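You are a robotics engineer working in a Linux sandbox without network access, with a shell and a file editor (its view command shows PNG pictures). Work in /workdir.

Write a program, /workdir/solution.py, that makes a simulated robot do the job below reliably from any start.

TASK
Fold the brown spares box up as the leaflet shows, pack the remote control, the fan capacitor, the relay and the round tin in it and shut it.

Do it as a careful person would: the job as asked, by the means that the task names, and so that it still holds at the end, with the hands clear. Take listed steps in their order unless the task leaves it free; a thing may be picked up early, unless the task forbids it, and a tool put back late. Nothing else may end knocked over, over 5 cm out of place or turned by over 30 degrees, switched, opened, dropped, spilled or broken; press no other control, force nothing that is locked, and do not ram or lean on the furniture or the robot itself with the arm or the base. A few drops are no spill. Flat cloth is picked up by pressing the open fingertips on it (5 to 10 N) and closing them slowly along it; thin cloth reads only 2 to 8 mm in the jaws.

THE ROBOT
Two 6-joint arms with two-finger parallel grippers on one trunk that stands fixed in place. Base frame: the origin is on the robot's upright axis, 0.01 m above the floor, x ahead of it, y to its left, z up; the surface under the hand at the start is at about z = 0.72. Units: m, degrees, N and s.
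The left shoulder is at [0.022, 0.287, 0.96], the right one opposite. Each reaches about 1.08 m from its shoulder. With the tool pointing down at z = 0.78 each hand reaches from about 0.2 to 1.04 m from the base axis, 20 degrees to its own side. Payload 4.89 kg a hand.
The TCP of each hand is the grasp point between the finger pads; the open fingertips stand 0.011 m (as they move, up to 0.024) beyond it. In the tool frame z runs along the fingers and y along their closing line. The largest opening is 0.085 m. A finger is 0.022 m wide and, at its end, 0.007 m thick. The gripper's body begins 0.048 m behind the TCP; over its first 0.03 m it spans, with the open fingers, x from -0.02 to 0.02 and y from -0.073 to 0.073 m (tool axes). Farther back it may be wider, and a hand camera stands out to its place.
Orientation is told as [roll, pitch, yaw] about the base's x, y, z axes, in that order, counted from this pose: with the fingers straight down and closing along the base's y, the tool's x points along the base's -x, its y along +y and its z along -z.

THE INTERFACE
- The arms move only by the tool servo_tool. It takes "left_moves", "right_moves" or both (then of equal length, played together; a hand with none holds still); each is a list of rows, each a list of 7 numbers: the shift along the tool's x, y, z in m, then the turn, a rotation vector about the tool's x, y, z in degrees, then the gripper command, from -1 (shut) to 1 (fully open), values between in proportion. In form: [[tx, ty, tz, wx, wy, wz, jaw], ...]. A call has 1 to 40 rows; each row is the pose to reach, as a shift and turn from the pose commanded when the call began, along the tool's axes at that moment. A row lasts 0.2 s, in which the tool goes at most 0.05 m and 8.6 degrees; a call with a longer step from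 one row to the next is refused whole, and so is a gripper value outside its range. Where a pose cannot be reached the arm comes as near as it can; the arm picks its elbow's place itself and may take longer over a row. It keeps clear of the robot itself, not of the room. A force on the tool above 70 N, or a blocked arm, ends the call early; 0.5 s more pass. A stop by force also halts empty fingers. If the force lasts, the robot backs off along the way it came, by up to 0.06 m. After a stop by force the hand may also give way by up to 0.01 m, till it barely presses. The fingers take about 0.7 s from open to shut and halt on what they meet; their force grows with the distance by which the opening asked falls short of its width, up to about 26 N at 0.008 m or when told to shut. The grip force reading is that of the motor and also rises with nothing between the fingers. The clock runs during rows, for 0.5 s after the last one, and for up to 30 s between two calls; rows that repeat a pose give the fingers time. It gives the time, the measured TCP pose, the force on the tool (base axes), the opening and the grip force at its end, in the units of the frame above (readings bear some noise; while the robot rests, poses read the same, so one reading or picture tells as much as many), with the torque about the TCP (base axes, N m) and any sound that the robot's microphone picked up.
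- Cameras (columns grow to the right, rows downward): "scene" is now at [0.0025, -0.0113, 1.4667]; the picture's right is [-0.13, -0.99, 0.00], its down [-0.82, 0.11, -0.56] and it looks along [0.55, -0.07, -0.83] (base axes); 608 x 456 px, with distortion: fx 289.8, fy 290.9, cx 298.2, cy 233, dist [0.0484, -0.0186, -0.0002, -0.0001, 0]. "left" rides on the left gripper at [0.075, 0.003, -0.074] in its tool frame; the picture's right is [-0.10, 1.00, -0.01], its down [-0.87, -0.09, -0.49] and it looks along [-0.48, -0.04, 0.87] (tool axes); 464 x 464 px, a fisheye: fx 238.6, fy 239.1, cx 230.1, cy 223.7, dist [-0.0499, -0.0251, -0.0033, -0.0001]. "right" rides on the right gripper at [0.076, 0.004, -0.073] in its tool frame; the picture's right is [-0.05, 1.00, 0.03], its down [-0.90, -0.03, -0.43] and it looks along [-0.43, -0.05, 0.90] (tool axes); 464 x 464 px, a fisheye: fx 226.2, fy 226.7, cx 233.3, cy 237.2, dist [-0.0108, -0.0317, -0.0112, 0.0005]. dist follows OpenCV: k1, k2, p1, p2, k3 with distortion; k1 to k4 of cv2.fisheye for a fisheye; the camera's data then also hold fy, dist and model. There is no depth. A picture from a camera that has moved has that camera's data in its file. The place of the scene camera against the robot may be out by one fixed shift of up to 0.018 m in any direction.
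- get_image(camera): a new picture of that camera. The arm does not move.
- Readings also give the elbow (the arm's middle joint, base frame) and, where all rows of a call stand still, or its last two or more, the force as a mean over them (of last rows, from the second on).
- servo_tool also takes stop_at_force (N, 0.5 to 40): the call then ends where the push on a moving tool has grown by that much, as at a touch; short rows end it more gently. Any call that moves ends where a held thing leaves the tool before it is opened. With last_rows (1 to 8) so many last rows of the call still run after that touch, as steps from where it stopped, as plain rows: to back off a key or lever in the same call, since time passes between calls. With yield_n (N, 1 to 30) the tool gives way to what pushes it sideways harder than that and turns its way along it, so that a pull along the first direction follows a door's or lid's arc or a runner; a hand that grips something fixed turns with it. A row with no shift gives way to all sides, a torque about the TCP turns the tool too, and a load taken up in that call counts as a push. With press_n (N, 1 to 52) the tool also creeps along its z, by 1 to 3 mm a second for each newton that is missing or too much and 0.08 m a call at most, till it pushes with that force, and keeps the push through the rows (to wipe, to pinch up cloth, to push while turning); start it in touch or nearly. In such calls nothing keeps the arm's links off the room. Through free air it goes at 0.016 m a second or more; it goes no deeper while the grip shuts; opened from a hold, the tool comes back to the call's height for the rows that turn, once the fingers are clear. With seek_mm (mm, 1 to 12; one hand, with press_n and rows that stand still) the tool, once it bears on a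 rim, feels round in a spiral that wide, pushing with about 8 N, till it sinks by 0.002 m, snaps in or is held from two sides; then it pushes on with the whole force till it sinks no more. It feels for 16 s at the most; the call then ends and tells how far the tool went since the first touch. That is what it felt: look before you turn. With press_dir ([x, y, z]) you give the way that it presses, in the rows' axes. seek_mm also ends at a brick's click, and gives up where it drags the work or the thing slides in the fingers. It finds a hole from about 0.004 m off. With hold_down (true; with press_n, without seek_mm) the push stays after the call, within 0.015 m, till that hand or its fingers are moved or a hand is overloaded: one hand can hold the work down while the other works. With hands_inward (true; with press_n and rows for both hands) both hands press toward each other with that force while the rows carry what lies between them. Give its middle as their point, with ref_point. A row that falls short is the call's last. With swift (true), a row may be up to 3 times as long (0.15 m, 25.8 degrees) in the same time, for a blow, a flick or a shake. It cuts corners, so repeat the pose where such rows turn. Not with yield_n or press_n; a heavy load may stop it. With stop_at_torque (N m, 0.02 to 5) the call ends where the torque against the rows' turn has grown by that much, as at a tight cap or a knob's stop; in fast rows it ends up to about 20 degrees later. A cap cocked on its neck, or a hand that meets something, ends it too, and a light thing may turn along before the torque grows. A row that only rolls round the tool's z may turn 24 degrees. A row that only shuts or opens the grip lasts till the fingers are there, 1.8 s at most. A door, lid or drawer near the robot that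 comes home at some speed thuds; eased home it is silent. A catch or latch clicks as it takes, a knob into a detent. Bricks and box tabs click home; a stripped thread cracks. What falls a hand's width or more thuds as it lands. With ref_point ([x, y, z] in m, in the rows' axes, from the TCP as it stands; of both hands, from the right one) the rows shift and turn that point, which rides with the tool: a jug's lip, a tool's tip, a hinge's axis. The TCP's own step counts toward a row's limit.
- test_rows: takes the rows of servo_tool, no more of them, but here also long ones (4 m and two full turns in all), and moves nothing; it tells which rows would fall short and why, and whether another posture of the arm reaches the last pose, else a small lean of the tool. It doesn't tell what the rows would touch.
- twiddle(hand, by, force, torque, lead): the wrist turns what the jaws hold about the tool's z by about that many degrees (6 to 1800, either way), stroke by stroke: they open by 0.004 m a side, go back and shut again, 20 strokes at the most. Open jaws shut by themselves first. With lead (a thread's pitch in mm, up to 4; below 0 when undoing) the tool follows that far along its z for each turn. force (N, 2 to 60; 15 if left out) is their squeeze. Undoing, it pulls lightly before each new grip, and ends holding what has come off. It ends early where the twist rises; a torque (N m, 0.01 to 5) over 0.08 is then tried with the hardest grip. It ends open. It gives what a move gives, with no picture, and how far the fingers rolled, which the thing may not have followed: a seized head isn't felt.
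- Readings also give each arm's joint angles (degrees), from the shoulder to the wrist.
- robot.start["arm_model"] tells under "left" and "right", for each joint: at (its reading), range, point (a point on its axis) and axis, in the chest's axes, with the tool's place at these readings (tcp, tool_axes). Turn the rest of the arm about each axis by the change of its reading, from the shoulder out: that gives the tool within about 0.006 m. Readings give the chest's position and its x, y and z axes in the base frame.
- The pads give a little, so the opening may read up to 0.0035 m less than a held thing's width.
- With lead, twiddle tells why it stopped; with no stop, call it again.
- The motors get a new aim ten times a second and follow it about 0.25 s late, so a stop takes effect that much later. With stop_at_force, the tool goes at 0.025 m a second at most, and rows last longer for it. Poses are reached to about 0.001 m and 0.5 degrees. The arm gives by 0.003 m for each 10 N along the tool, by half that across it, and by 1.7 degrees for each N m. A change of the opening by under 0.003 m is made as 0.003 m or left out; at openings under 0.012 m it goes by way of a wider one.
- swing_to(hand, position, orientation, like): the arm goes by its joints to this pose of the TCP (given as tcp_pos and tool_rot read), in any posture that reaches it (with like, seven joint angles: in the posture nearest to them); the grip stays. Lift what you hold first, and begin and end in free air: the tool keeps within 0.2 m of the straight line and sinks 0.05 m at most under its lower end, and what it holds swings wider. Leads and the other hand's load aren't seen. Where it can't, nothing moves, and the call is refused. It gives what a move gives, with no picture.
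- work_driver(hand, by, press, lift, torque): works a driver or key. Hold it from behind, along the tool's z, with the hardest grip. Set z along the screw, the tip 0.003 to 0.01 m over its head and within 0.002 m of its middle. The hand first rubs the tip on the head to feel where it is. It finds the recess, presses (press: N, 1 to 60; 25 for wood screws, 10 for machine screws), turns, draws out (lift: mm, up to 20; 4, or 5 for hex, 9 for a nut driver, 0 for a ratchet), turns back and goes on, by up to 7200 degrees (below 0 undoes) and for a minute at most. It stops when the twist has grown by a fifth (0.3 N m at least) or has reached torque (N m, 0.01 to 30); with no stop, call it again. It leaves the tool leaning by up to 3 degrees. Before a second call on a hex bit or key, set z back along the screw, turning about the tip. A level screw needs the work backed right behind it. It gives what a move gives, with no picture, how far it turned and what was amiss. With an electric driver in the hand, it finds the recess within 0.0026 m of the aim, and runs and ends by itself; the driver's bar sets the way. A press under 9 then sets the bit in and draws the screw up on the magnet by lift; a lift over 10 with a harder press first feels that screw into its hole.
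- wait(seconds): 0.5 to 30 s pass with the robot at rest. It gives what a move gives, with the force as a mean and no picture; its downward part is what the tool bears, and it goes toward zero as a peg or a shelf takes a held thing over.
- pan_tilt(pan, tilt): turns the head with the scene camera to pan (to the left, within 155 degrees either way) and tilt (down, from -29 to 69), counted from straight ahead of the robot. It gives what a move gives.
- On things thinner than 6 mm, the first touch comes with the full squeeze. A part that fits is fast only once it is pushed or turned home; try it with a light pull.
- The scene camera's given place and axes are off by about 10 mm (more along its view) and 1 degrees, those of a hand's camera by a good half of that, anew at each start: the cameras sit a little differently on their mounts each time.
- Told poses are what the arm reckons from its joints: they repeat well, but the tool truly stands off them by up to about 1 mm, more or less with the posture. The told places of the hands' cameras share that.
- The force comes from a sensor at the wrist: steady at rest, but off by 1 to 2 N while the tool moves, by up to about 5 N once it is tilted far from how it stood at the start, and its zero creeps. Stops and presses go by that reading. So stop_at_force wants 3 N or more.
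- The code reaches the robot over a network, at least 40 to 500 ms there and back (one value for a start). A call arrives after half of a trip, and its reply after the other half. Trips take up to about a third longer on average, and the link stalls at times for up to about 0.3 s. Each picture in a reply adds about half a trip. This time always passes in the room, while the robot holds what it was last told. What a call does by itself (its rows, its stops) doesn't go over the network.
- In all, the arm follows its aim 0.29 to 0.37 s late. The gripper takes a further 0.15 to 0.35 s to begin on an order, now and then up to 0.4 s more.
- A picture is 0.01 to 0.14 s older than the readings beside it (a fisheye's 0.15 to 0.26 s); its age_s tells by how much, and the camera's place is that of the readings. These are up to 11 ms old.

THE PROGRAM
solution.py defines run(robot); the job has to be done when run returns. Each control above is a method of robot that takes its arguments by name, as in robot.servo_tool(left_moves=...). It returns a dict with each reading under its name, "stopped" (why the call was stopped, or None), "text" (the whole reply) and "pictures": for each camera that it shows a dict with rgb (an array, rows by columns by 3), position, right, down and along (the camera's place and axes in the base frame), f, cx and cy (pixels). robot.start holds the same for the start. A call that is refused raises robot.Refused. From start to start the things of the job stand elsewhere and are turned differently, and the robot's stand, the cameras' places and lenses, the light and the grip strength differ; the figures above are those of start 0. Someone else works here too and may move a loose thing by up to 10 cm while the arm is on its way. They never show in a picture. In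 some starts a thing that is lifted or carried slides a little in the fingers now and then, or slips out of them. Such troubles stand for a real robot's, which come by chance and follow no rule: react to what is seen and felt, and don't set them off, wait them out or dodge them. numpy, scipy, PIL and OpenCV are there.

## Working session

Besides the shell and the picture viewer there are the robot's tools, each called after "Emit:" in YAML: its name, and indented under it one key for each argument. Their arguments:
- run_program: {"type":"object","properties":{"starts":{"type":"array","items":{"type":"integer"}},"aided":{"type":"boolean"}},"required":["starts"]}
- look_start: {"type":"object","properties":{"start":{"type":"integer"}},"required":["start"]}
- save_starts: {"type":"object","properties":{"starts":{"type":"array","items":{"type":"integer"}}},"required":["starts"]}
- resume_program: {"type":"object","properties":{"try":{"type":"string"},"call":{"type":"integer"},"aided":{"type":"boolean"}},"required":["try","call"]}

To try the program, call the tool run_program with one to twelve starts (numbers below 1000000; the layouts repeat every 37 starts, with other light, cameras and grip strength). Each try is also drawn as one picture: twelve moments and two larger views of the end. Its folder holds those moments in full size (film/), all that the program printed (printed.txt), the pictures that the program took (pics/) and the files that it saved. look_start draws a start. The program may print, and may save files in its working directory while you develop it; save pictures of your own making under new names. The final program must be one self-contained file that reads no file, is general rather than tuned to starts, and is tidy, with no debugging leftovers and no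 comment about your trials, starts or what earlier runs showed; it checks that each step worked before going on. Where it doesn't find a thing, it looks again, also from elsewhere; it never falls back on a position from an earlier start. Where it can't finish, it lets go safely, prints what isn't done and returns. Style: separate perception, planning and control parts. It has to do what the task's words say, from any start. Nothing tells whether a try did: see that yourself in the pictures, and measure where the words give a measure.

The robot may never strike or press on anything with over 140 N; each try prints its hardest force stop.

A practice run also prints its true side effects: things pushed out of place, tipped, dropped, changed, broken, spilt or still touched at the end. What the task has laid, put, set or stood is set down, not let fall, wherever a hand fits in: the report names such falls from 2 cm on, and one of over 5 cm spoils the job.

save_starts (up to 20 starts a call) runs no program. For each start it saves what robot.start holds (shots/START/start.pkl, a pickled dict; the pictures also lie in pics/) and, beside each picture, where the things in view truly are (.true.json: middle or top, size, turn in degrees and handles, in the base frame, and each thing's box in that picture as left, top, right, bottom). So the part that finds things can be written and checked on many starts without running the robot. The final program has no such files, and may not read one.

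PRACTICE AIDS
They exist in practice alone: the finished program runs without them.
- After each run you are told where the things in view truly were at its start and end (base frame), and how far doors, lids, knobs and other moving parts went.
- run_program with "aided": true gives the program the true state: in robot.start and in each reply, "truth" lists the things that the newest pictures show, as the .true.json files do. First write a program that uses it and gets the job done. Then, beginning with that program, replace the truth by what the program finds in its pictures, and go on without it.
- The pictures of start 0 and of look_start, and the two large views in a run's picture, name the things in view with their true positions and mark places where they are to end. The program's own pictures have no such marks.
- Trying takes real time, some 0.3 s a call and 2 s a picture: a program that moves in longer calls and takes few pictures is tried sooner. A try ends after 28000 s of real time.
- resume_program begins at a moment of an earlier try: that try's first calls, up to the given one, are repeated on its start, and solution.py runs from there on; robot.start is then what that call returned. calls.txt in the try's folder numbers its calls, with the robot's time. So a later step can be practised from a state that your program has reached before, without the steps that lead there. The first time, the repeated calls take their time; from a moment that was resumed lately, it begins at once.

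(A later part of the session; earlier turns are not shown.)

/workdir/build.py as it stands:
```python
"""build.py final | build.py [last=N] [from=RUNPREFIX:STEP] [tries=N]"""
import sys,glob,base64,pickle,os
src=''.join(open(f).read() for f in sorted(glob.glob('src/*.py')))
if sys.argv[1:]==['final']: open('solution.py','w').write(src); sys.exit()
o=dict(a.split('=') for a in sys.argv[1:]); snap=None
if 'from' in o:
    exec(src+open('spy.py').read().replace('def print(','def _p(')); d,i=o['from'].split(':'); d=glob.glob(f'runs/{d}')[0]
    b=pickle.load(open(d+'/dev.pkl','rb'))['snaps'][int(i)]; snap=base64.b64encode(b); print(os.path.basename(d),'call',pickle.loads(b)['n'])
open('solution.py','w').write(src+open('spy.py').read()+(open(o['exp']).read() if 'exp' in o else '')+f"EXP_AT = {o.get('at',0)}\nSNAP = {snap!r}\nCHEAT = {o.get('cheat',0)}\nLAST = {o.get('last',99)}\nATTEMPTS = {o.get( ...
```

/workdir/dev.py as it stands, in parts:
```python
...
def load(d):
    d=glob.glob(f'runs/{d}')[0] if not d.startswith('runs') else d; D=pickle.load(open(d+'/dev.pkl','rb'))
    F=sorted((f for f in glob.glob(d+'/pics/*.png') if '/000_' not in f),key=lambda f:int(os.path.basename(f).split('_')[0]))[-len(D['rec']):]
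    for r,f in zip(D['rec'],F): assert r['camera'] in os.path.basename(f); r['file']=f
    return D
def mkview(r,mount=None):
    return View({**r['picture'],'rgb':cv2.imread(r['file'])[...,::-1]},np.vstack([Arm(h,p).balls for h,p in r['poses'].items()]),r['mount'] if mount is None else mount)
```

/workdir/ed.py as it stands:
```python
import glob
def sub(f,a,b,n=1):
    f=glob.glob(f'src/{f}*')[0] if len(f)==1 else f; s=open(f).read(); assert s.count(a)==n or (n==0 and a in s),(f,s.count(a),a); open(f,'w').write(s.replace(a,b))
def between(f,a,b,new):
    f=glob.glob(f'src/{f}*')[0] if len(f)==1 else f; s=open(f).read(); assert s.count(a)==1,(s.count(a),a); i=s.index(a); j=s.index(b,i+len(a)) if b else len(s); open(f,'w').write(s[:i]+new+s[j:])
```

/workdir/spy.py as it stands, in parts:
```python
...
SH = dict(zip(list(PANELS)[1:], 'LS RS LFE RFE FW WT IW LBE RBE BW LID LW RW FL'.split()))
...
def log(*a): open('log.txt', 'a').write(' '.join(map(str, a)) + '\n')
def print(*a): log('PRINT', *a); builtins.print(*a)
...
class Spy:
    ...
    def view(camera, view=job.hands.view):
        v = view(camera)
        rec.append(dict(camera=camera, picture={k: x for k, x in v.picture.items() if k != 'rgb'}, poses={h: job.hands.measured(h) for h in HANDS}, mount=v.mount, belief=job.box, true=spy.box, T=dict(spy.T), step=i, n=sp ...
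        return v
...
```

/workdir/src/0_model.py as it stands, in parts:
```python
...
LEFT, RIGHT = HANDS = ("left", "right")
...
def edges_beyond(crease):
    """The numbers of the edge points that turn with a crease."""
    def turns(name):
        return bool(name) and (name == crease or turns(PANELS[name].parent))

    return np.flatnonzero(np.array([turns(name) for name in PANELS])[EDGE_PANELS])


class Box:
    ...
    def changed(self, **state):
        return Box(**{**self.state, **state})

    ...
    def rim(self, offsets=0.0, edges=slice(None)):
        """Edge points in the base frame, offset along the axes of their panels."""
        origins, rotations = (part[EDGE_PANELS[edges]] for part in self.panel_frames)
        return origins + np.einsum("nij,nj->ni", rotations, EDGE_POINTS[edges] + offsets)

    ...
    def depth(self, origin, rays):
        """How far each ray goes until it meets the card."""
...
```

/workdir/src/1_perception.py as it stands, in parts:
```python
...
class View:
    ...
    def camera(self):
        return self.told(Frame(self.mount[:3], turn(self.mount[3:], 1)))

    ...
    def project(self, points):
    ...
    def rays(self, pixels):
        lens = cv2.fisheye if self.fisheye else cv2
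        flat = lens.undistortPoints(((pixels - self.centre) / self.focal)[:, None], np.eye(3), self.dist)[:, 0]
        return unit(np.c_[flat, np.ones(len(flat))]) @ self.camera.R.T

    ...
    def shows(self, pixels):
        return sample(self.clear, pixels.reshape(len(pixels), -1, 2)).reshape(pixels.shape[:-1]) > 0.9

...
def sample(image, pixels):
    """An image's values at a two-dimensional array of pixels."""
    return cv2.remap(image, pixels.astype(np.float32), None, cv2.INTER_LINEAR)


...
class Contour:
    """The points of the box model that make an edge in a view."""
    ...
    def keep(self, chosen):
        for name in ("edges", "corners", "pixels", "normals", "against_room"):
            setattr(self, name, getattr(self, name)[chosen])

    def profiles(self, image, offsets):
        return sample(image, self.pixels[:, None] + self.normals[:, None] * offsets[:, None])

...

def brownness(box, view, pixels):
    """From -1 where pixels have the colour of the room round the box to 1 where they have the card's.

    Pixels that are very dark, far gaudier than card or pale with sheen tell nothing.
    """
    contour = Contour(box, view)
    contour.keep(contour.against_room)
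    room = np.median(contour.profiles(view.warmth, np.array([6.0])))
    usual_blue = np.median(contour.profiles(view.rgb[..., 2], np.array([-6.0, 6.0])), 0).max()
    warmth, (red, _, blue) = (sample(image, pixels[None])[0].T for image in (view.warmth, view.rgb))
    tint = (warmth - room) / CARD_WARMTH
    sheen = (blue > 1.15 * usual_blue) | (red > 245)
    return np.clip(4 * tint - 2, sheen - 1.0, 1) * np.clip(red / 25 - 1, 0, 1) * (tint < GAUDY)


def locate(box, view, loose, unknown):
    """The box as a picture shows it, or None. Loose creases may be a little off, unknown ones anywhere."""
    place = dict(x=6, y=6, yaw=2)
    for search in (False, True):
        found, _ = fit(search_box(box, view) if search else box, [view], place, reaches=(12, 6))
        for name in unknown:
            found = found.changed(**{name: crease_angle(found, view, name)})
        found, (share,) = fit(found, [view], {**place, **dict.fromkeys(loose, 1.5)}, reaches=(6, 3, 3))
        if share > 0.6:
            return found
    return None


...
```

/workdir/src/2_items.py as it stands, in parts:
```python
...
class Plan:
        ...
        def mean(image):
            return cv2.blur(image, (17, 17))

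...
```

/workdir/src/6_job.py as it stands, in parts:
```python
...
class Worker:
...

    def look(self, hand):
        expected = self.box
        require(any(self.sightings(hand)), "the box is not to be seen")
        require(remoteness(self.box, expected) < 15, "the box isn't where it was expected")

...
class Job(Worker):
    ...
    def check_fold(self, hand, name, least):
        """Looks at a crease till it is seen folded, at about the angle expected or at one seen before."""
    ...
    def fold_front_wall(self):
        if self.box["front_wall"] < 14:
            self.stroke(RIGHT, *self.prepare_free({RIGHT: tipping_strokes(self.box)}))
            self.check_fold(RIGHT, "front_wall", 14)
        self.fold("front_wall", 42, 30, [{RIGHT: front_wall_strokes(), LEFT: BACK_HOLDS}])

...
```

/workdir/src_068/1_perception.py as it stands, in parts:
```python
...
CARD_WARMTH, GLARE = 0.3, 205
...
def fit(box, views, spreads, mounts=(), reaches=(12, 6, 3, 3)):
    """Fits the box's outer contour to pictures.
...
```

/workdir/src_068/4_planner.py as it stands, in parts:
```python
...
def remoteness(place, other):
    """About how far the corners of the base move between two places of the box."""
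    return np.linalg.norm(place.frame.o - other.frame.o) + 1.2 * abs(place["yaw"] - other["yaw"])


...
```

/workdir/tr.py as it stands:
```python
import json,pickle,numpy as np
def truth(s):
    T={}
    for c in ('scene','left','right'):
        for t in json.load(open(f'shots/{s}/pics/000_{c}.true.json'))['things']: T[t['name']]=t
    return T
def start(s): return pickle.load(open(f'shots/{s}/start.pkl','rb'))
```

View /workdir/v/a.png

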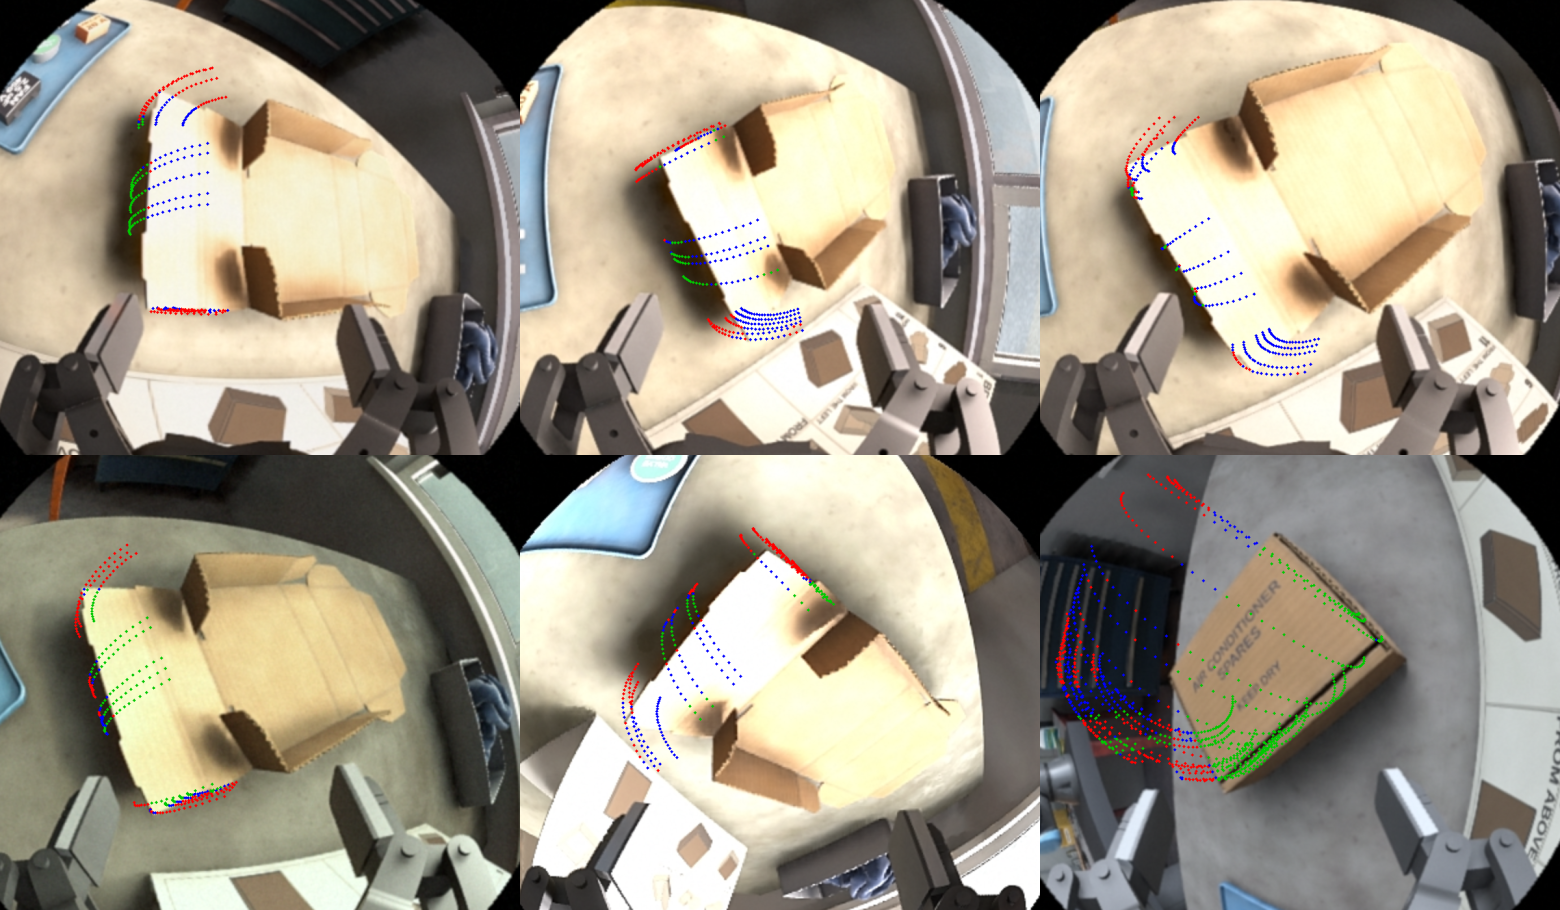

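```bash
cd /workdir && cat > t28.py <<'EOF'
from dev import *
from multiprocessing import Pool
def one(a):
    d,i,r=a; view=mkview(r); name=r['unknown'][0]; t=r['true']; box=r['belief']
    if remoteness(box,t)>12: box=box.changed(x=t['x'],y=t['y'],yaw=t['yaw'])
    box,_=fit(box,[view],dict(x=6,y=6,yaw=2),reaches=(12,6))
    angles, edges = np.arange(-15.0, box[name] + 30, 1.5), edges_beyond(name)
    boxes = [box.changed(**{name: angle}) for angle in angles]
    sweep = np.array([folded.rim(edges=edges) for folded in boxes])
    travel = np.linalg.norm(sweep[-1] - sweep[0], axis=1)
    outermost = np.argsort(-travel)[:np.sum(travel > 0.55 * travel.max())]
    outermost = outermost[::1 + len(outermost) // 25]
    pixels = view.project(sweep[:, outermost]).reshape(-1, 2)
    pixels = pixels[view.shows(pixels)]; rays=view.rays(pixels)
    c=Contour(box,view); c.keep(c.against_room)
    o=dict(id=f'{d}:{i}',name=SH[name],true=t[name],angles=angles,room=np.median(c.profiles(view.warmth,np.array([6.]))),rgb0=np.median(c.profiles(view.rgb,np.array([-6.,6.])),0),w=sample(view.warmth,pixels[None])[0],rgb=sample(view.rgb,pixels[None])[0],cov=[],sl=[])
    shades = np.log(view.rgb.mean(2) + 15)
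    for folded in boxes:
        contour = Contour(folded, view); contour.keep(np.isin(contour.edges, edges[outermost])); s=np.zeros(30)
        o['cov'].append(np.isfinite(folded.depth(view.camera.o, rays)))
        if len(contour.pixels):
            slopes = abs(np.diff(contour.profiles(shades, np.arange(-1.5, 5, 3)))); s[:len(slopes)]=slopes[:,0]-slopes[:,1]
        o['sl'].append(s)
    o['cov']=np.array(o['cov']); o['sl']=np.array(o['sl']); return o
J=[(d[5:],i,r) for g in ('061*','062*','068*') for d in sorted(glob.glob('runs/'+g)) for i,r in enumerate(load(d)['rec']) if 'loose' in r and r['true']]
for a,b in zip(J,J[1:]):
    if a[0]==b[0] and a[2]['unknown']==b[2]['unknown'] and b[2]['n']-a[2]['n']<6: b[2]['belief']=b[2]['belief'].changed(**{n:a[2]['belief'][n] for n in a[2]['unknown']})
with Pool(2) as p: pickle.dump(p.map(one,[j for j in J if j[2]['unknown']],4),open('/tmp/ca.pkl','wb'))
EOF
python3 t28.py; cat > t29.py <<'EOF'
import pickle,numpy as np,itertools
O=pickle.load(open('/tmp/ca.pkl','rb')); print(len(O))
def ev(sh,dark,gaudy,we,cl,sc,show=False):
    bad=[]; E=[]
    for o in O:
        red,_,blue=o['rgb'].T; tint=(o['w']-o['room'])/.3; sheen=(blue>1.15*o['rgb0'][:,2].max())|(red>245)
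        b=np.clip(4*tint-2,np.where(sheen,sh,-1),1)*np.clip(red/max(25,dark*o['rgb0'][0,0])-1,0,1)*(tint<gaudy)
        s=o['cov']@b+we*np.clip(o['sl']/sc,0,cl).sum(1); e=o['angles'][s.argmax()]-o['true']; E.append(abs(e))
        if abs(e)>7: bad.append(f"{o['id']} {o['name']} {e:.0f}")
    if show: print(*bad,sep='\n')
    E=np.array(E); return (E>7).sum(),(E>14).sum(),round(np.minimum(E,7).mean(),2)
R=sorted((ev(*p),p) for p in itertools.product((0,.5),(0,.2,.3),(2.4,3),(4,8,16),(1,2),(.15,.3)))
for r in R[:12]+[r for r in R if r[1]==(0,0,2.4,4,1,.15)]: print(*r[0],r[1])
ev(*R[0][1],True)
EOF
python3 t29.py
```

```text
523
38 28 1.67 (0, 0.2, 2.4, 4, 1, 0.15)
41 30 1.71 (0, 0, 2.4, 4, 1, 0.15)
41 30 1.78 (0, 0.2, 2.4, 4, 1, 0.3)
41 31 1.7 (0, 0.2, 3, 4, 1, 0.15)
42 30 1.8 (0, 0, 2.4, 4, 1, 0.3)
44 33 1.72 (0, 0.3, 2.4, 4, 1, 0.15)
44 33 1.74 (0, 0, 3, 4, 1, 0.15)
44 33 1.81 (0, 0.2, 3, 4, 1, 0.3)
46 33 1.82 (0, 0.3, 2.4, 4, 1, 0.3)
46 34 1.84 (0, 0, 3, 4, 1, 0.3)
49 38 1.77 (0, 0.3, 3, 4, 1, 0.15)
50 29 1.9 (0, 0, 2.4, 8, 1, 0.15)
41 30 1.71 (0, 0, 2.4, 4, 1, 0.15)
061_start1:25 BW 44
061_start2:25 BW 43
061_start21:23 BW 44
061_start26:19 FW -12
061_start26:24 BW 41
061_start3:23 BW 44
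061_start5:23 BW 44
061_start6:23 BW 44
061_start7:22 FW -10
061_start8:24 BW 42
061_start9:24 BW 44
062_start121:23 BW 44
062_start123:26 BW 42
062_start124:24 BW 44
062_start124:45 LID -56
062_start125:26 BW 42
062_start125:31 LW 11
062_start126:24 BW 44
062_start128:20 FW -12
062_start130:23 BW 42
062_start131:24 BW 44
062_start134:23 BW 44
062_start135:10 RS 14
062_start135:11 RS 9
062_start135:27 BW 42
062_start136:24 BW -18
068_start12:19 FW 15
068_start12:32 BW 8
068_start500001:25 BW 39
068_start500002:23 BW 44
068_start500004:24 BW 42
068_start500050:13 RFE 11
068_start500050:17 FW 26
068_start500050:18 FW -28
068_start500050:27 BW 44
068_start500052:23 BW 42
068_start500052:45 LID -7
068_start500062:30 FW -10
```

```bash
cd /workdir && python3 - <<'EOF'
from ed import *
sub('6','''    def look(self, hand):
        expected = self.box''','''    def look(self, hand, within=15):
        expected = self.box''')
sub('6','remoteness(self.box, expected) < 15,','remoteness(self.box, expected) < within,')
sub('6','''            self.check_fold(RIGHT, "front_wall", 14)
''','''            self.look(RIGHT, within=100)
''')
between('1','def brownness','def locate','''def brownness(box, view, pixels):
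    """From -1 where pixels have the colour of the room round the box to 1 where they have the card's.

    Pixels in deep shade, far gaudier than card or pale with sheen tell nothing.
    """
    contour = Contour(box, view)
    contour.keep(contour.against_room)
    card, room = np.median(contour.profiles(view.rgb, np.array([-6.0, 6.0])), 0)
    warmth, (red, _, blue) = (sample(image, pixels[None])[0].T for image in (view.warmth, view.rgb))
    tint = (warmth - np.median(contour.profiles(view.warmth, np.array([6.0])))) / CARD_WARMTH
    sheen = (blue > 1.15 * max(card[2], room[2])) | (red > 245)
    return np.clip(4 * tint - 2, sheen - 1.0, 1) * np.clip(red / max(25, card[0] / 5) - 1, 0, 1) * (tint < GAUDY)


''')
EOF
python3 - <<'EOF'
import os,sys; os.chdir('/workdir'); sys.path.insert(0,'.')
from dev import *
r=load('062_start124')['rec'][45]; v=mkview(r)
for dx in (0,300,600,2000):
    try: print(dx, bool(locate(r['belief'].changed(x=r['belief']['x']+dx,y=r['belief']['y']-dx),v,r['loose'],r['unknown'])))
    except Exception as e: print(dx,'CRASH',traceback.format_exc()[-500:])
EOF
```

```text
0 True
300 False
600 False
2000 False
```

```bash
cd /workdir && python3 build.py && python3 -c "
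import os,glob
print(sorted({int(d.split('start')[1])%37 for d in glob.glob('runs/06[128]*')+glob.glob('runs/059*')}))
print([s%37 for s in (138,500050,12,500001,35,500014,500042)])"
```

```text
[1, 2, 3, 5, 6, 7, 8, 9, 10, 12, 13, 14, 15, 17, 18, 19, 20, 21, 22, 23, 24, 25, 26, 27, 31, 32, 34, 35]
[27, 32, 12, 20, 35, 33, 24]
```

Emit:
run_program:
  starts: [138,500050,12,500001,35,500014,500042,148,152,159,164,166]
  aided: true

```text
start 138: the program ran to its end; ended at 1145 s after 528 calls; force stops 0; side effects: none; picture: runs/071_start138/film.png
truly, at the start (base frame, m): brown spares box middle [0.642, 0.061, 0.73], turned -20.0 degrees; remote control middle [0.451, -0.198, 0.742], turned 125.0 degrees; brown spares box inside top [0.642, 0.063, 0.732], turned -20.0 degrees; fan capacitor middle [0.413, -0.099, 0.743], turned 146.0 degrees; relay middle [0.363, -0.153, 0.744], turned 96.0 degrees; round tin middle [0.319, -0.216, 0.742], turned -100.0 degrees; brown spares box left side middle [0.526, 0.102, 0.73], turned to 0.0 degrees (shut 90.0, open 0.0); brown spares box left front ear middle [0.493, 0.01, 0.73], turned to -0.0 degrees (shut 90.0, open 0.0); brown spares box front wall middle [0.609, -0.031, 0.73], turned to -0.0 degrees (shut 90.0, open 0.0); brown spares box left back ear middle [0.558, 0.194, 0.73], turned to 0.0 degrees (shut 90.0, open 0.0); brown spares box wall top middle [0.599, -0.059, 0.73], turned to -0.0 degrees (shut 90.0, open 0.0); brown spares box back wall middle [0.674, 0.154, 0.73], turned to -0.0 degrees (shut 90.0, open 0.0); brown spares box inner wall middle [0.589, -0.087, 0.73], turned to -0.0 degrees (shut 90.0, open 0.0); brown spares box right side middle [0.758, 0.02, 0.73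], turned to 0.0 degrees (shut 90.0, open 0.0); brown spares box left lid wing middle [0.601, 0.282, 0.73], turned to 0.0 degrees (shut 90.0, open 0.0); brown spares box right front ear middle [0.725, -0.072, 0.73], turned to -0.0 degrees (shut 90.0, open 0.0)
truly, at the end (base frame, m): brown spares box middle [0.643, 0.058, 0.73], turned -5.0 degrees; remote control middle [0.649, 0.093, 0.741], turned 85.0 degrees; brown spares box inside top [0.643, 0.06, 0.732], turned -5.0 degrees; fan capacitor middle [0.644, 0.031, 0.742], turned 175.0 degrees; relay middle [0.577, 0.044, 0.743], turned 85.0 degrees; round tin middle [0.7, 0.032, 0.741], turned -76.0 degrees; blue picking tray middle [0.403, -0.19, 0.735], turned -43.0 degrees; brown spares box wall top middle [0.637, -0.01, 0.784], turned to 85.1 degrees (shut 90.0, open 0.0); brown spares box back wall middle [0.65, 0.131, 0.757], turned to 87.6 degrees (shut 90.0, open 0.0); brown spares box front wall middle [0.636, -0.013, 0.757], turned to 89.5 degrees (shut 90.0, open 0.0); brown spares box right back ear middle [0.717, 0.12, 0.757], turned to 89.5 degrees (shut 90.0, open 0.0); brown spares box inner wall middle [0.637, -0.006, 0.758], turned to 94.1 degrees (shut 90.0, open 0.0); brown spares box lid flap middle [0.638, -0.002, 0.76], turned to 86.9 degrees (shut 90.0, open 0.0); brown spares box left back ear middle [0.582, 0.133, 0.757], turned to 89.5 degrees (shut 90.0, open 0.0); brown spares box left side middle [0.547, 0.067, 0.757], turned to 89.4 degrees (shut 90.0, open 0.0); brown spares box left lid wing middle [0.553, 0.071, 0.763], turned to 92.4 degrees (shut 90.0, open 0.0)
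truly, parts that move: brown spares box left side turns from 90 (shut) to 0 (open) degrees: 0 at the start, 0 to 145.3 on the way, 89.4 at the end; brown spares box left front ear turns from 90 (shut) to 0 (open) degrees: -0 at the start, -25.4 to 144.9 on the way, 89.6 at the end; brown spares box front wall turns from 90 (shut) to 0 (open) degrees: -0 at the start, -0 to 92.9 on the way, 89.5 at the end; brown spares box left back ear turns from 90 (shut) to 0 (open) degrees: 0 at the start, -25.4 to 159.2 on the way, 89.5 at the end; brown spares box wall top turns from 90 (shut) to 0 (open) degrees: -0 at the start, -0.7 to 90.4 on the way, 85.1 at the end; brown spares box back wall turns from 90 (shut) to 0 (open) degrees: -0 at the start, -1.4 to 90.5 on the way, 87.6 at the end; brown spares box inner wall turns from 90 (shut) to 0 (open) degrees: -0 at the start, -0 to 121.4 on the way, 94.1 at the end; brown spares box right side turns from 90 (shut) to 0 (open) degrees: 0 at the start, 0 to 144.9 on the way, 89.4 at the end
pack the round tin: the round tin isn't where it was

start 500050: the program ran to its end; ended at 1062 s after 494 calls; force stops 0; side effects: none; picture: runs/071_start500050/film.png
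truly, at the start (base frame, m): brown spares box middle [0.705, 0.04, 0.729], turned -6.0 degrees; remote control middle [0.398, -0.181, 0.741], turned -161.0 degrees; brown spares box inside top [0.705, 0.041, 0.731], turned -6.0 degrees; fan capacitor middle [0.517, -0.187, 0.741], turned -54.0 degrees; relay middle [0.436, -0.096, 0.743], turned 117.0 degrees; round tin middle [0.449, -0.154, 0.741], turned -105.0 degrees; brown spares box left back ear middle [0.592, 0.149, 0.729], turned to 0.0 degrees (shut 90.0, open 0.0); brown spares box left lid wing middle [0.613, 0.244, 0.729], turned to 0.0 degrees (shut 90.0, open 0.0); brown spares box left side middle [0.583, 0.052, 0.729], turned to 0.0 degrees (shut 90.0, open 0.0); blue picking tray middle [0.447, -0.176, 0.734], turned -137.0 degrees; brown spares box back wall middle [0.715, 0.138, 0.729], turned to -0.0 degrees (shut 90.0, open 0.0); brown spares box lid middle [0.724, 0.23, 0.729], turned to -0.0 degrees (shut 90.0, open 0.0); brown spares box left front ear middle [0.573, -0.046, 0.729], turned to -0.0 degrees (shut 90.0, open 0.0); brown spares box lid flap middle [0.732, 0.318, 0.729], turned to 0.0 degrees (shut 90.0, open 0.0); brown spares box front wall middle [0.696, -0.058, 0.729], turned to -0.0 degrees (shut 90.0, open 0.0)
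truly, at the end (base frame, m): brown spares box middle [0.721, 0.017, 0.729], turned 10.0 degrees; remote control middle [0.715, 0.053, 0.74], turned -80.0 degrees; brown spares box inside top [0.721, 0.018, 0.731], turned 10.0 degrees; fan capacitor middle [0.727, 0.0, 0.74], turned 10.0 degrees; relay middle [0.66, -0.017, 0.742], turned 100.0 degrees; round tin middle [0.787, 0.005, 0.74], turned -95.0 degrees; blue picking tray middle [0.447, -0.176, 0.734], turned -137.0 degrees; brown spares box wall top middle [0.733, -0.051, 0.783], turned to 84.3 degrees (shut 90.0, open 0.0); box leaflet middle [0.9, -0.179, 0.861], turned -127.0 degrees; brown spares box front wall middle [0.733, -0.054, 0.756], turned to 89.5 degrees (shut 90.0, open 0.0); brown spares box inner wall middle [0.732, -0.047, 0.757], turned to 94.9 degrees (shut 90.0, open 0.0); brown spares box lid flap middle [0.731, -0.043, 0.758], turned to 86.4 degrees (shut 90.0, open 0.0); brown spares box left side middle [0.626, 0.0, 0.756], turned to 89.4 degrees (shut 90.0, open 0.0); brown spares box left lid wing middle [0.629, 0.005, 0.761], turned to 89.3 degrees (shut 90.0, open 0.0); brown spares box back wall middle [0.709, 0.088, 0.756], turned to 87.7 degrees (shut 90.0, open 0.0); brown spares box right back ear middle [0.776, 0.095, 0.756], turned to 89.5 degrees (shut 90.0, open 0.0)
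truly, parts that move: brown spares box left back ear turns from 90 (shut) to 0 (open) degrees: 0 at the start, -21.3 to 158.6 on the way, 89.5 at the end; brown spares box left lid wing turns from 90 (shut) to 0 (open) degrees: 0 at the start, 0 to 152.1 on the way, 89.3 at the end; brown spares box left side turns from 90 (shut) to 0 (open) degrees: 0 at the start, 0 to 143.8 on the way, 89.4 at the end; brown spares box back wall turns from 90 (shut) to 0 (open) degrees: -0 at the start, -1.3 to 90.5 on the way, 87.7 at the end; brown spares box lid turns from 90 (shut) to 0 (open) degrees: -0 at the start, -1.3 to 93.3 on the way, 93.3 at the end; brown spares box left front ear turns from 90 (shut) to 0 (open) degrees: -0 at the start, -21.3 to 144.2 on the way, 89.6 at the end; brown spares box lid flap turns from 90 (shut) to 0 (open) degrees: 0 at the start, 0 to 111.7 on the way, 86.4 at the end; brown spares box front wall turns from 90 (shut) to 0 (open) degrees: -0 at the start, -0 to 93.1 on the way, 89.5 at the end

start 12: the program ran to its end; ended at 1614 s after 764 calls; force stops 3, the hardest at 99 N; side effects: none; picture: runs/071_start12/film.png
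truly, at the start (base frame, m): brown spares box middle [0.796, 0.081, 0.725], turned -22.0 degrees; remote control middle [0.456, -0.124, 0.736], turned -32.0 degrees; brown spares box inside top [0.797, 0.082, 0.726], turned -22.0 degrees; fan capacitor middle [0.517, -0.21, 0.737], turned 73.0 degrees; relay middle [0.53, -0.12, 0.738], turned 41.0 degrees; round tin middle [0.553, -0.061, 0.736], turned -111.0 degrees; brown spares box left side middle [0.682, 0.127, 0.725], turned to 0.0 degrees (shut 90.0, open 0.0); brown spares box left back ear middle [0.719, 0.217, 0.725], turned to 0.0 degrees (shut 90.0, open 0.0); brown spares box left front ear middle [0.646, 0.036, 0.725], turned to -0.0 degrees (shut 90.0, open 0.0); blue picking tray middle [0.513, -0.129, 0.729], turned 160.0 degrees; brown spares box left lid wing middle [0.765, 0.303, 0.725], turned to 0.0 degrees (shut 90.0, open 0.0); brown spares box back wall middle [0.833, 0.172, 0.725], turned to -0.0 degrees (shut 90.0, open 0.0); brown spares box inner wall middle [0.737, -0.065, 0.725], turned to 0.0 degrees (shut 90.0, open 0.0); brown spares box front wall middle [0.759, -0.01, 0.725], turned to -0.0 degrees (shut 90.0, open 0.0); brown spares box lid middle [0.868, 0.258, 0.725], turned to 0.0 degrees (shut 90.0, open 0.0); brown spares box wall top middle [0.748, -0.038, 0.725], turned to -0.0 degrees (shut 90.0, open 0.0)
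truly, at the end (base frame, m): brown spares box middle [0.822, 0.093, 0.725], turned -7.0 degrees; remote control middle [0.824, 0.128, 0.735], turned -97.0 degrees; brown spares box inside top [0.822, 0.095, 0.726], turned -7.0 degrees; fan capacitor middle [0.823, 0.075, 0.736], turned -7.0 degrees; relay middle [0.756, 0.079, 0.737], turned 83.0 degrees; round tin middle [0.88, 0.064, 0.735], turned -120.0 degrees; blue picking tray middle [0.513, -0.129, 0.729], turned 160.0 degrees; brown spares box back wall middle [0.831, 0.165, 0.752], turned to 87.6 degrees (shut 90.0, open 0.0); brown spares box left back ear middle [0.763, 0.169, 0.752], turned to 89.5 degrees (shut 90.0, open 0.0); brown spares box right back ear middle [0.897, 0.153, 0.752], turned to 89.5 degrees (shut 90.0, open 0.0); brown spares box wall top middle [0.814, 0.025, 0.779], turned to 80.1 degrees (shut 90.0, open 0.0); brown spares box lid middle [0.823, 0.1, 0.778], turned to 92.2 degrees (shut 90.0, open 0.0); brown spares box front wall middle [0.813, 0.022, 0.752], turned to 89.5 degrees (shut 90.0, open 0.0); brown spares box inner wall middle [0.814, 0.029, 0.753], turned to 99.0 degrees (shut 90.0, open 0.0); brown spares box lid flap middle [0.815, 0.033, 0.756], turned to 87.5 degrees (shut 90.0, open 0.0); brown spares box left side middle [0.726, 0.105, 0.752], turned to 89.3 degrees (shut 90.0, open 0.0)
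truly, parts that move: brown spares box left side turns from 90 (shut) to 0 (open) degrees: 0 at the start, 0 to 144.8 on the way, 89.3 at the end; brown spares box left back ear turns from 90 (shut) to 0 (open) degrees: 0 at the start, -23.8 to 158.7 on the way, 89.5 at the end; brown spares box left front ear turns from 90 (shut) to 0 (open) degrees: -0 at the start, -23.8 to 146.8 on the way, 89.6 at the end; brown spares box left lid wing turns from 90 (shut) to 0 (open) degrees: 0 at the start, 0 to 161.5 on the way, 95.2 at the end; brown spares box back wall turns from 90 (shut) to 0 (open) degrees: -0 at the start, -1.5 to 90.5 on the way, 87.6 at the end; brown spares box inner wall turns from 90 (shut) to 0 (open) degrees: 0 at the start, 0 to 120.9 on the way, 99 at the end; brown spares box front wall turns from 90 (shut) to 0 (open) degrees: -0 at the start, -0 to 93.3 on the way, 89.5 at the end; brown spares box lid turns from 90 (shut) to 0 (open) degrees: 0 at the start, -1.7 to 92.2 on the way, 92.2 at the end
fold up the back wall: stopped in row 10 (right hand): the force on the tool passed its limit at 93 N (the readings are from after the stop); the commanded pose is now the measured one
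fold up the back wall: stopped in row 10 (right hand): the force on the tool passed its limit at 99 N (the readings are from after the stop); the commanded pose is now the measured one
fold up the back wall: stopped in row 10 (right hand): the force on the tool passed its limit at 91 N (the readings are from after the stop); the commanded pose is now the measured one
pack the remote control: the remote control isn't where it was
pack the fan capacitor: the fan capacitor isn't where it was

start 500001: the program ran to its end; ended at 1315 s after 598 calls; force stops 0; side effects: none; picture: runs/071_start500001/film.png
truly, at the start (base frame, m): brown spares box middle [0.512, 0.456, 0.736], turned -9.0 degrees; remote control middle [0.599, 0.073, 0.748], turned -26.0 degrees; brown spares box inside top [0.512, 0.457, 0.738], turned -9.0 degrees; fan capacitor middle [0.616, -0.03, 0.748], turned -134.0 degrees; relay middle [0.661, 0.032, 0.75], turned 27.0 degrees; round tin middle [0.694, 0.075, 0.747], turned 47.0 degrees; brown spares box front wall middle [0.497, 0.359, 0.736], turned to -0.0 degrees (shut 90.0, open 0.0); brown spares box back wall middle [0.528, 0.553, 0.736], turned to -0.0 degrees (shut 90.0, open 0.0); brown spares box left side middle [0.391, 0.475, 0.736], turned to -0.0 degrees (shut 90.0, open 0.0); brown spares box wall top middle [0.492, 0.329, 0.736], turned to -0.0 degrees (shut 90.0, open 0.0); brown spares box right side middle [0.634, 0.436, 0.736], turned to 0.0 degrees (shut 90.0, open 0.0); brown spares box left front ear middle [0.375, 0.379, 0.736], turned to -0.0 degrees (shut 90.0, open 0.0); brown spares box inner wall middle [0.487, 0.3, 0.736], turned to -0.0 degrees (shut 90.0, open 0.0); brown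 spares box left back ear middle [0.406, 0.571, 0.736], turned to 0.0 degrees (shut 90.0, open 0.0); brown spares box right front ear middle [0.618, 0.34, 0.736], turned to -0.0 degrees (shut 90.0, open 0.0); brown spares box right back ear middle [0.649, 0.533, 0.736], turned to 0.0 degrees (shut 90.0, open 0.0)
truly, at the end (base frame, m): brown spares box middle [0.494, 0.459, 0.736], turned 5.0 degrees; remote control middle [0.494, 0.496, 0.747], turned 95.0 degrees; brown spares box inside top [0.494, 0.46, 0.738], turned 5.0 degrees; fan capacitor middle [0.5, 0.443, 0.747], turned 5.0 degrees; relay middle [0.431, 0.435, 0.749], turned 96.0 degrees; round tin middle [0.556, 0.44, 0.746], turned 97.0 degrees; brown spares box wall top middle [0.5, 0.39, 0.79], turned to 81.1 degrees (shut 90.0, open 0.0); blue picking tray middle [0.645, 0.043, 0.741], turned 143.0 degrees; brown spares box back wall middle [0.487, 0.531, 0.763], turned to 87.5 degrees (shut 90.0, open 0.0); brown spares box right back ear middle [0.555, 0.533, 0.763], turned to 89.4 degrees (shut 90.0, open 0.0); brown spares box front wall middle [0.5, 0.387, 0.763], turned to 89.5 degrees (shut 90.0, open 0.0); brown spares box lid flap middle [0.499, 0.399, 0.772], turned to 89.1 degrees (shut 90.0, open 0.0); brown spares box inner wall middle [0.5, 0.394, 0.764], turned to 98.0 degrees (shut 90.0, open 0.0); brown spares box left back ear middle [0.421, 0.521, 0.763], turned to 89.4 degrees (shut 90.0, open 0.0); blue shirt middle [0.843, 0.91, 0.783], its own corners (two of the hem, then the upper outer ends) [[0.839, 0.816, 0.742], [0.825, 0.923, 0.74], [0.961, 0.815, 0.751], [0.775, 0.849, 0.74]], the middle of its top edge [0.888, 1.016, 0.744], 12% lying open; brown spares box left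 lid wing middle [0.404, 0.454, 0.772], turned to 95.0 degrees (shut 90.0, open 0.0)
truly, parts that move: brown spares box front wall turns from 90 (shut) to 0 (open) degrees: -0 at the start, -0 to 93.1 on the way, 89.5 at the end; brown spares box back wall turns from 90 (shut) to 0 (open) degrees: -0 at the start, -1.6 to 90.5 on the way, 87.5 at the end; brown spares box left side turns from 90 (shut) to 0 (open) degrees: -0 at the start, -0 to 144.5 on the way, 89.2 at the end; brown spares box wall top turns from 90 (shut) to 0 (open) degrees: -0 at the start, -0 to 91 on the way, 81.1 at the end; brown spares box right side turns from 90 (shut) to 0 (open) degrees: 0 at the start, 0 to 145.6 on the way, 89.2 at the end; brown spares box left front ear turns from 90 (shut) to 0 (open) degrees: -0 at the start, -23.2 to 147.1 on the way, 89.6 at the end; brown spares box inner wall turns from 90 (shut) to 0 (open) degrees: -0 at the start, -0 to 121.5 on the way, 98 at the end; brown spares box left back ear turns from 90 (shut) to 0 (open) degrees: 0 at the start, -23.2 to 161.8 on the way, 89.4 at the end

start 35: the program ran to its end; ended at 1153 s after 528 calls; force stops 0; side effects: none; picture: runs/071_start35/film.png
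truly, at the start (base frame, m): brown spares box middle [0.694, 0.153, 0.725], turned -23.0 degrees; remote control middle [0.502, -0.124, 0.736], turned 130.0 degrees; brown spares box inside top [0.694, 0.154, 0.727], turned -23.0 degrees; fan capacitor middle [0.502, -0.24, 0.738], turned 47.0 degrees; relay middle [0.536, -0.188, 0.739], turned 113.0 degrees; round tin middle [0.604, -0.143, 0.737], turned -30.0 degrees; brown spares box left front ear middle [0.542, 0.111, 0.725], turned to -0.0 degrees (shut 90.0, open 0.0); brown spares box left side middle [0.58, 0.201, 0.725], turned to -0.0 degrees (shut 90.0, open 0.0); brown spares box left back ear middle [0.618, 0.291, 0.725], turned to 0.0 degrees (shut 90.0, open 0.0); brown spares box front wall middle [0.655, 0.062, 0.725], turned to -0.0 degrees (shut 90.0, open 0.0); brown spares box wall top middle [0.644, 0.035, 0.725], turned to -0.0 degrees (shut 90.0, open 0.0); brown spares box inner wall middle [0.632, 0.008, 0.725], turned to -0.0 degrees (shut 90.0, open 0.0); blue picking tray middle [0.53, -0.179, 0.73], turned 122.0 degrees; brown spares box back wall middle [0.732, 0.243, 0.725], turned to -0.0 degrees (shut 90.0, open 0.0); brown spares box left lid wing middle [0.666, 0.376, 0.725], turned to 0.0 degrees (shut 90.0, open 0.0); brown spares box right front ear middle [0.769, 0.015, 0.725], turned to -0.0 degrees (shut 90.0, open 0.0)
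truly, at the end (base frame, m): brown spares box middle [0.702, 0.167, 0.725], turned 7.0 degrees; remote control middle [0.7, 0.203, 0.735], turned 98.0 degrees; brown spares box inside top [0.702, 0.169, 0.727], turned 7.0 degrees; fan capacitor middle [0.709, 0.149, 0.737], turned 8.0 degrees; relay middle [0.643, 0.136, 0.738], turned 97.0 degrees; round tin middle [0.765, 0.152, 0.736], turned -2.0 degrees; blue picking tray middle [0.53, -0.179, 0.73], turned 122.0 degrees; brown spares box right back ear middle [0.76, 0.244, 0.752], turned to 89.6 degrees (shut 90.0, open 0.0); brown spares box back wall middle [0.693, 0.24, 0.752], turned to 87.7 degrees (shut 90.0, open 0.0); brown spares box left back ear middle [0.627, 0.227, 0.752], turned to 89.6 degrees (shut 90.0, open 0.0); brown spares box wall top middle [0.71, 0.099, 0.779], turned to 84.6 degrees (shut 90.0, open 0.0); brown spares box lid middle [0.701, 0.174, 0.776], turned to 94.0 degrees (shut 90.0, open 0.0); brown spares box left side middle [0.606, 0.156, 0.752], turned to 89.6 degrees (shut 90.0, open 0.0); brown spares box right lid wing middle [0.79, 0.183, 0.756], turned to 96.3 degrees (shut 90.0, open 0.0); brown spares box left lid wing middle [0.61, 0.161, 0.756], turned to 91.5 degrees (shut 90.0, open 0.0); brown spares box front wall middle [0.711, 0.096, 0.752], turned to 89.5 degrees (shut 90.0, open 0.0)
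truly, parts that move: brown spares box left front ear turns from 90 (shut) to 0 (open) degrees: -0 at the start, -24.4 to 144.1 on the way, 89.6 at the end; brown spares box left side turns from 90 (shut) to 0 (open) degrees: -0 at the start, -0 to 145 on the way, 89.6 at the end; brown spares box left back ear turns from 90 (shut) to 0 (open) degrees: 0 at the start, -24.4 to 158.4 on the way, 89.6 at the end; brown spares box front wall turns from 90 (shut) to 0 (open) degrees: -0 at the start, -0 to 92.4 on the way, 89.5 at the end; brown spares box wall top turns from 90 (shut) to 0 (open) degrees: -0 at the start, -0.7 to 90.5 on the way, 84.6 at the end; brown spares box inner wall turns from 90 (shut) to 0 (open) degrees: -0 at the start, -0 to 121.2 on the way, 94.6 at the end; brown spares box back wall turns from 90 (shut) to 0 (open) degrees: -0 at the start, -1.5 to 90.5 on the way, 87.7 at the end; brown spares box left lid wing turns from 90 (shut) to 0 (open) degrees: 0 at the start, 0 to 155.7 on the way, 91.5 at the end
pack the fan capacitor: the relay isn't where it was

start 500014: the program ran to its end; ended at 1301 s after 588 calls; force stops 0; side effects: none; picture: runs/071_start500014/film.png
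truly, at the start (base frame, m): brown spares box middle [0.507, 0.468, 0.74], turned 1.0 degrees; remote control middle [0.444, 0.112, 0.752], turned 75.0 degrees; brown spares box inside top [0.507, 0.47, 0.742], turned 1.0 degrees; fan capacitor middle [0.538, 0.185, 0.752], turned -69.0 degrees; relay middle [0.454, 0.191, 0.754], turned 153.0 degrees; round tin middle [0.402, 0.243, 0.752], turned 103.0 degrees; brown spares box back wall middle [0.506, 0.566, 0.74], turned to -0.0 degrees (shut 90.0, open 0.0); brown spares box left back ear middle [0.383, 0.564, 0.74], turned to 0.0 degrees (shut 90.0, open 0.0); brown spares box lid middle [0.505, 0.659, 0.74], turned to 0.0 degrees (shut 90.0, open 0.0); brown spares box left side middle [0.384, 0.467, 0.74], turned to 0.0 degrees (shut 90.0, open 0.0); brown spares box right back ear middle [0.629, 0.567, 0.74], turned to 0.0 degrees (shut 90.0, open 0.0); brown spares box left lid wing middle [0.393, 0.661, 0.74], turned to 0.0 degrees (shut 90.0, open 0.0); blue picking tray middle [0.458, 0.17, 0.745], turned -101.0 degrees; brown spares box right side middle [0.631, 0.47, 0.74], turned to 0.0 degrees (shut 90.0, open 0.0); brown spares box front wall middle [0.509, 0.37, 0.74], turned to -0.0 degrees (shut 90.0, open 0.0); brown spares box right lid wing middle [0.617, 0.664, 0.74], turned to 0.0 degrees (shut 90.0, open 0.0)
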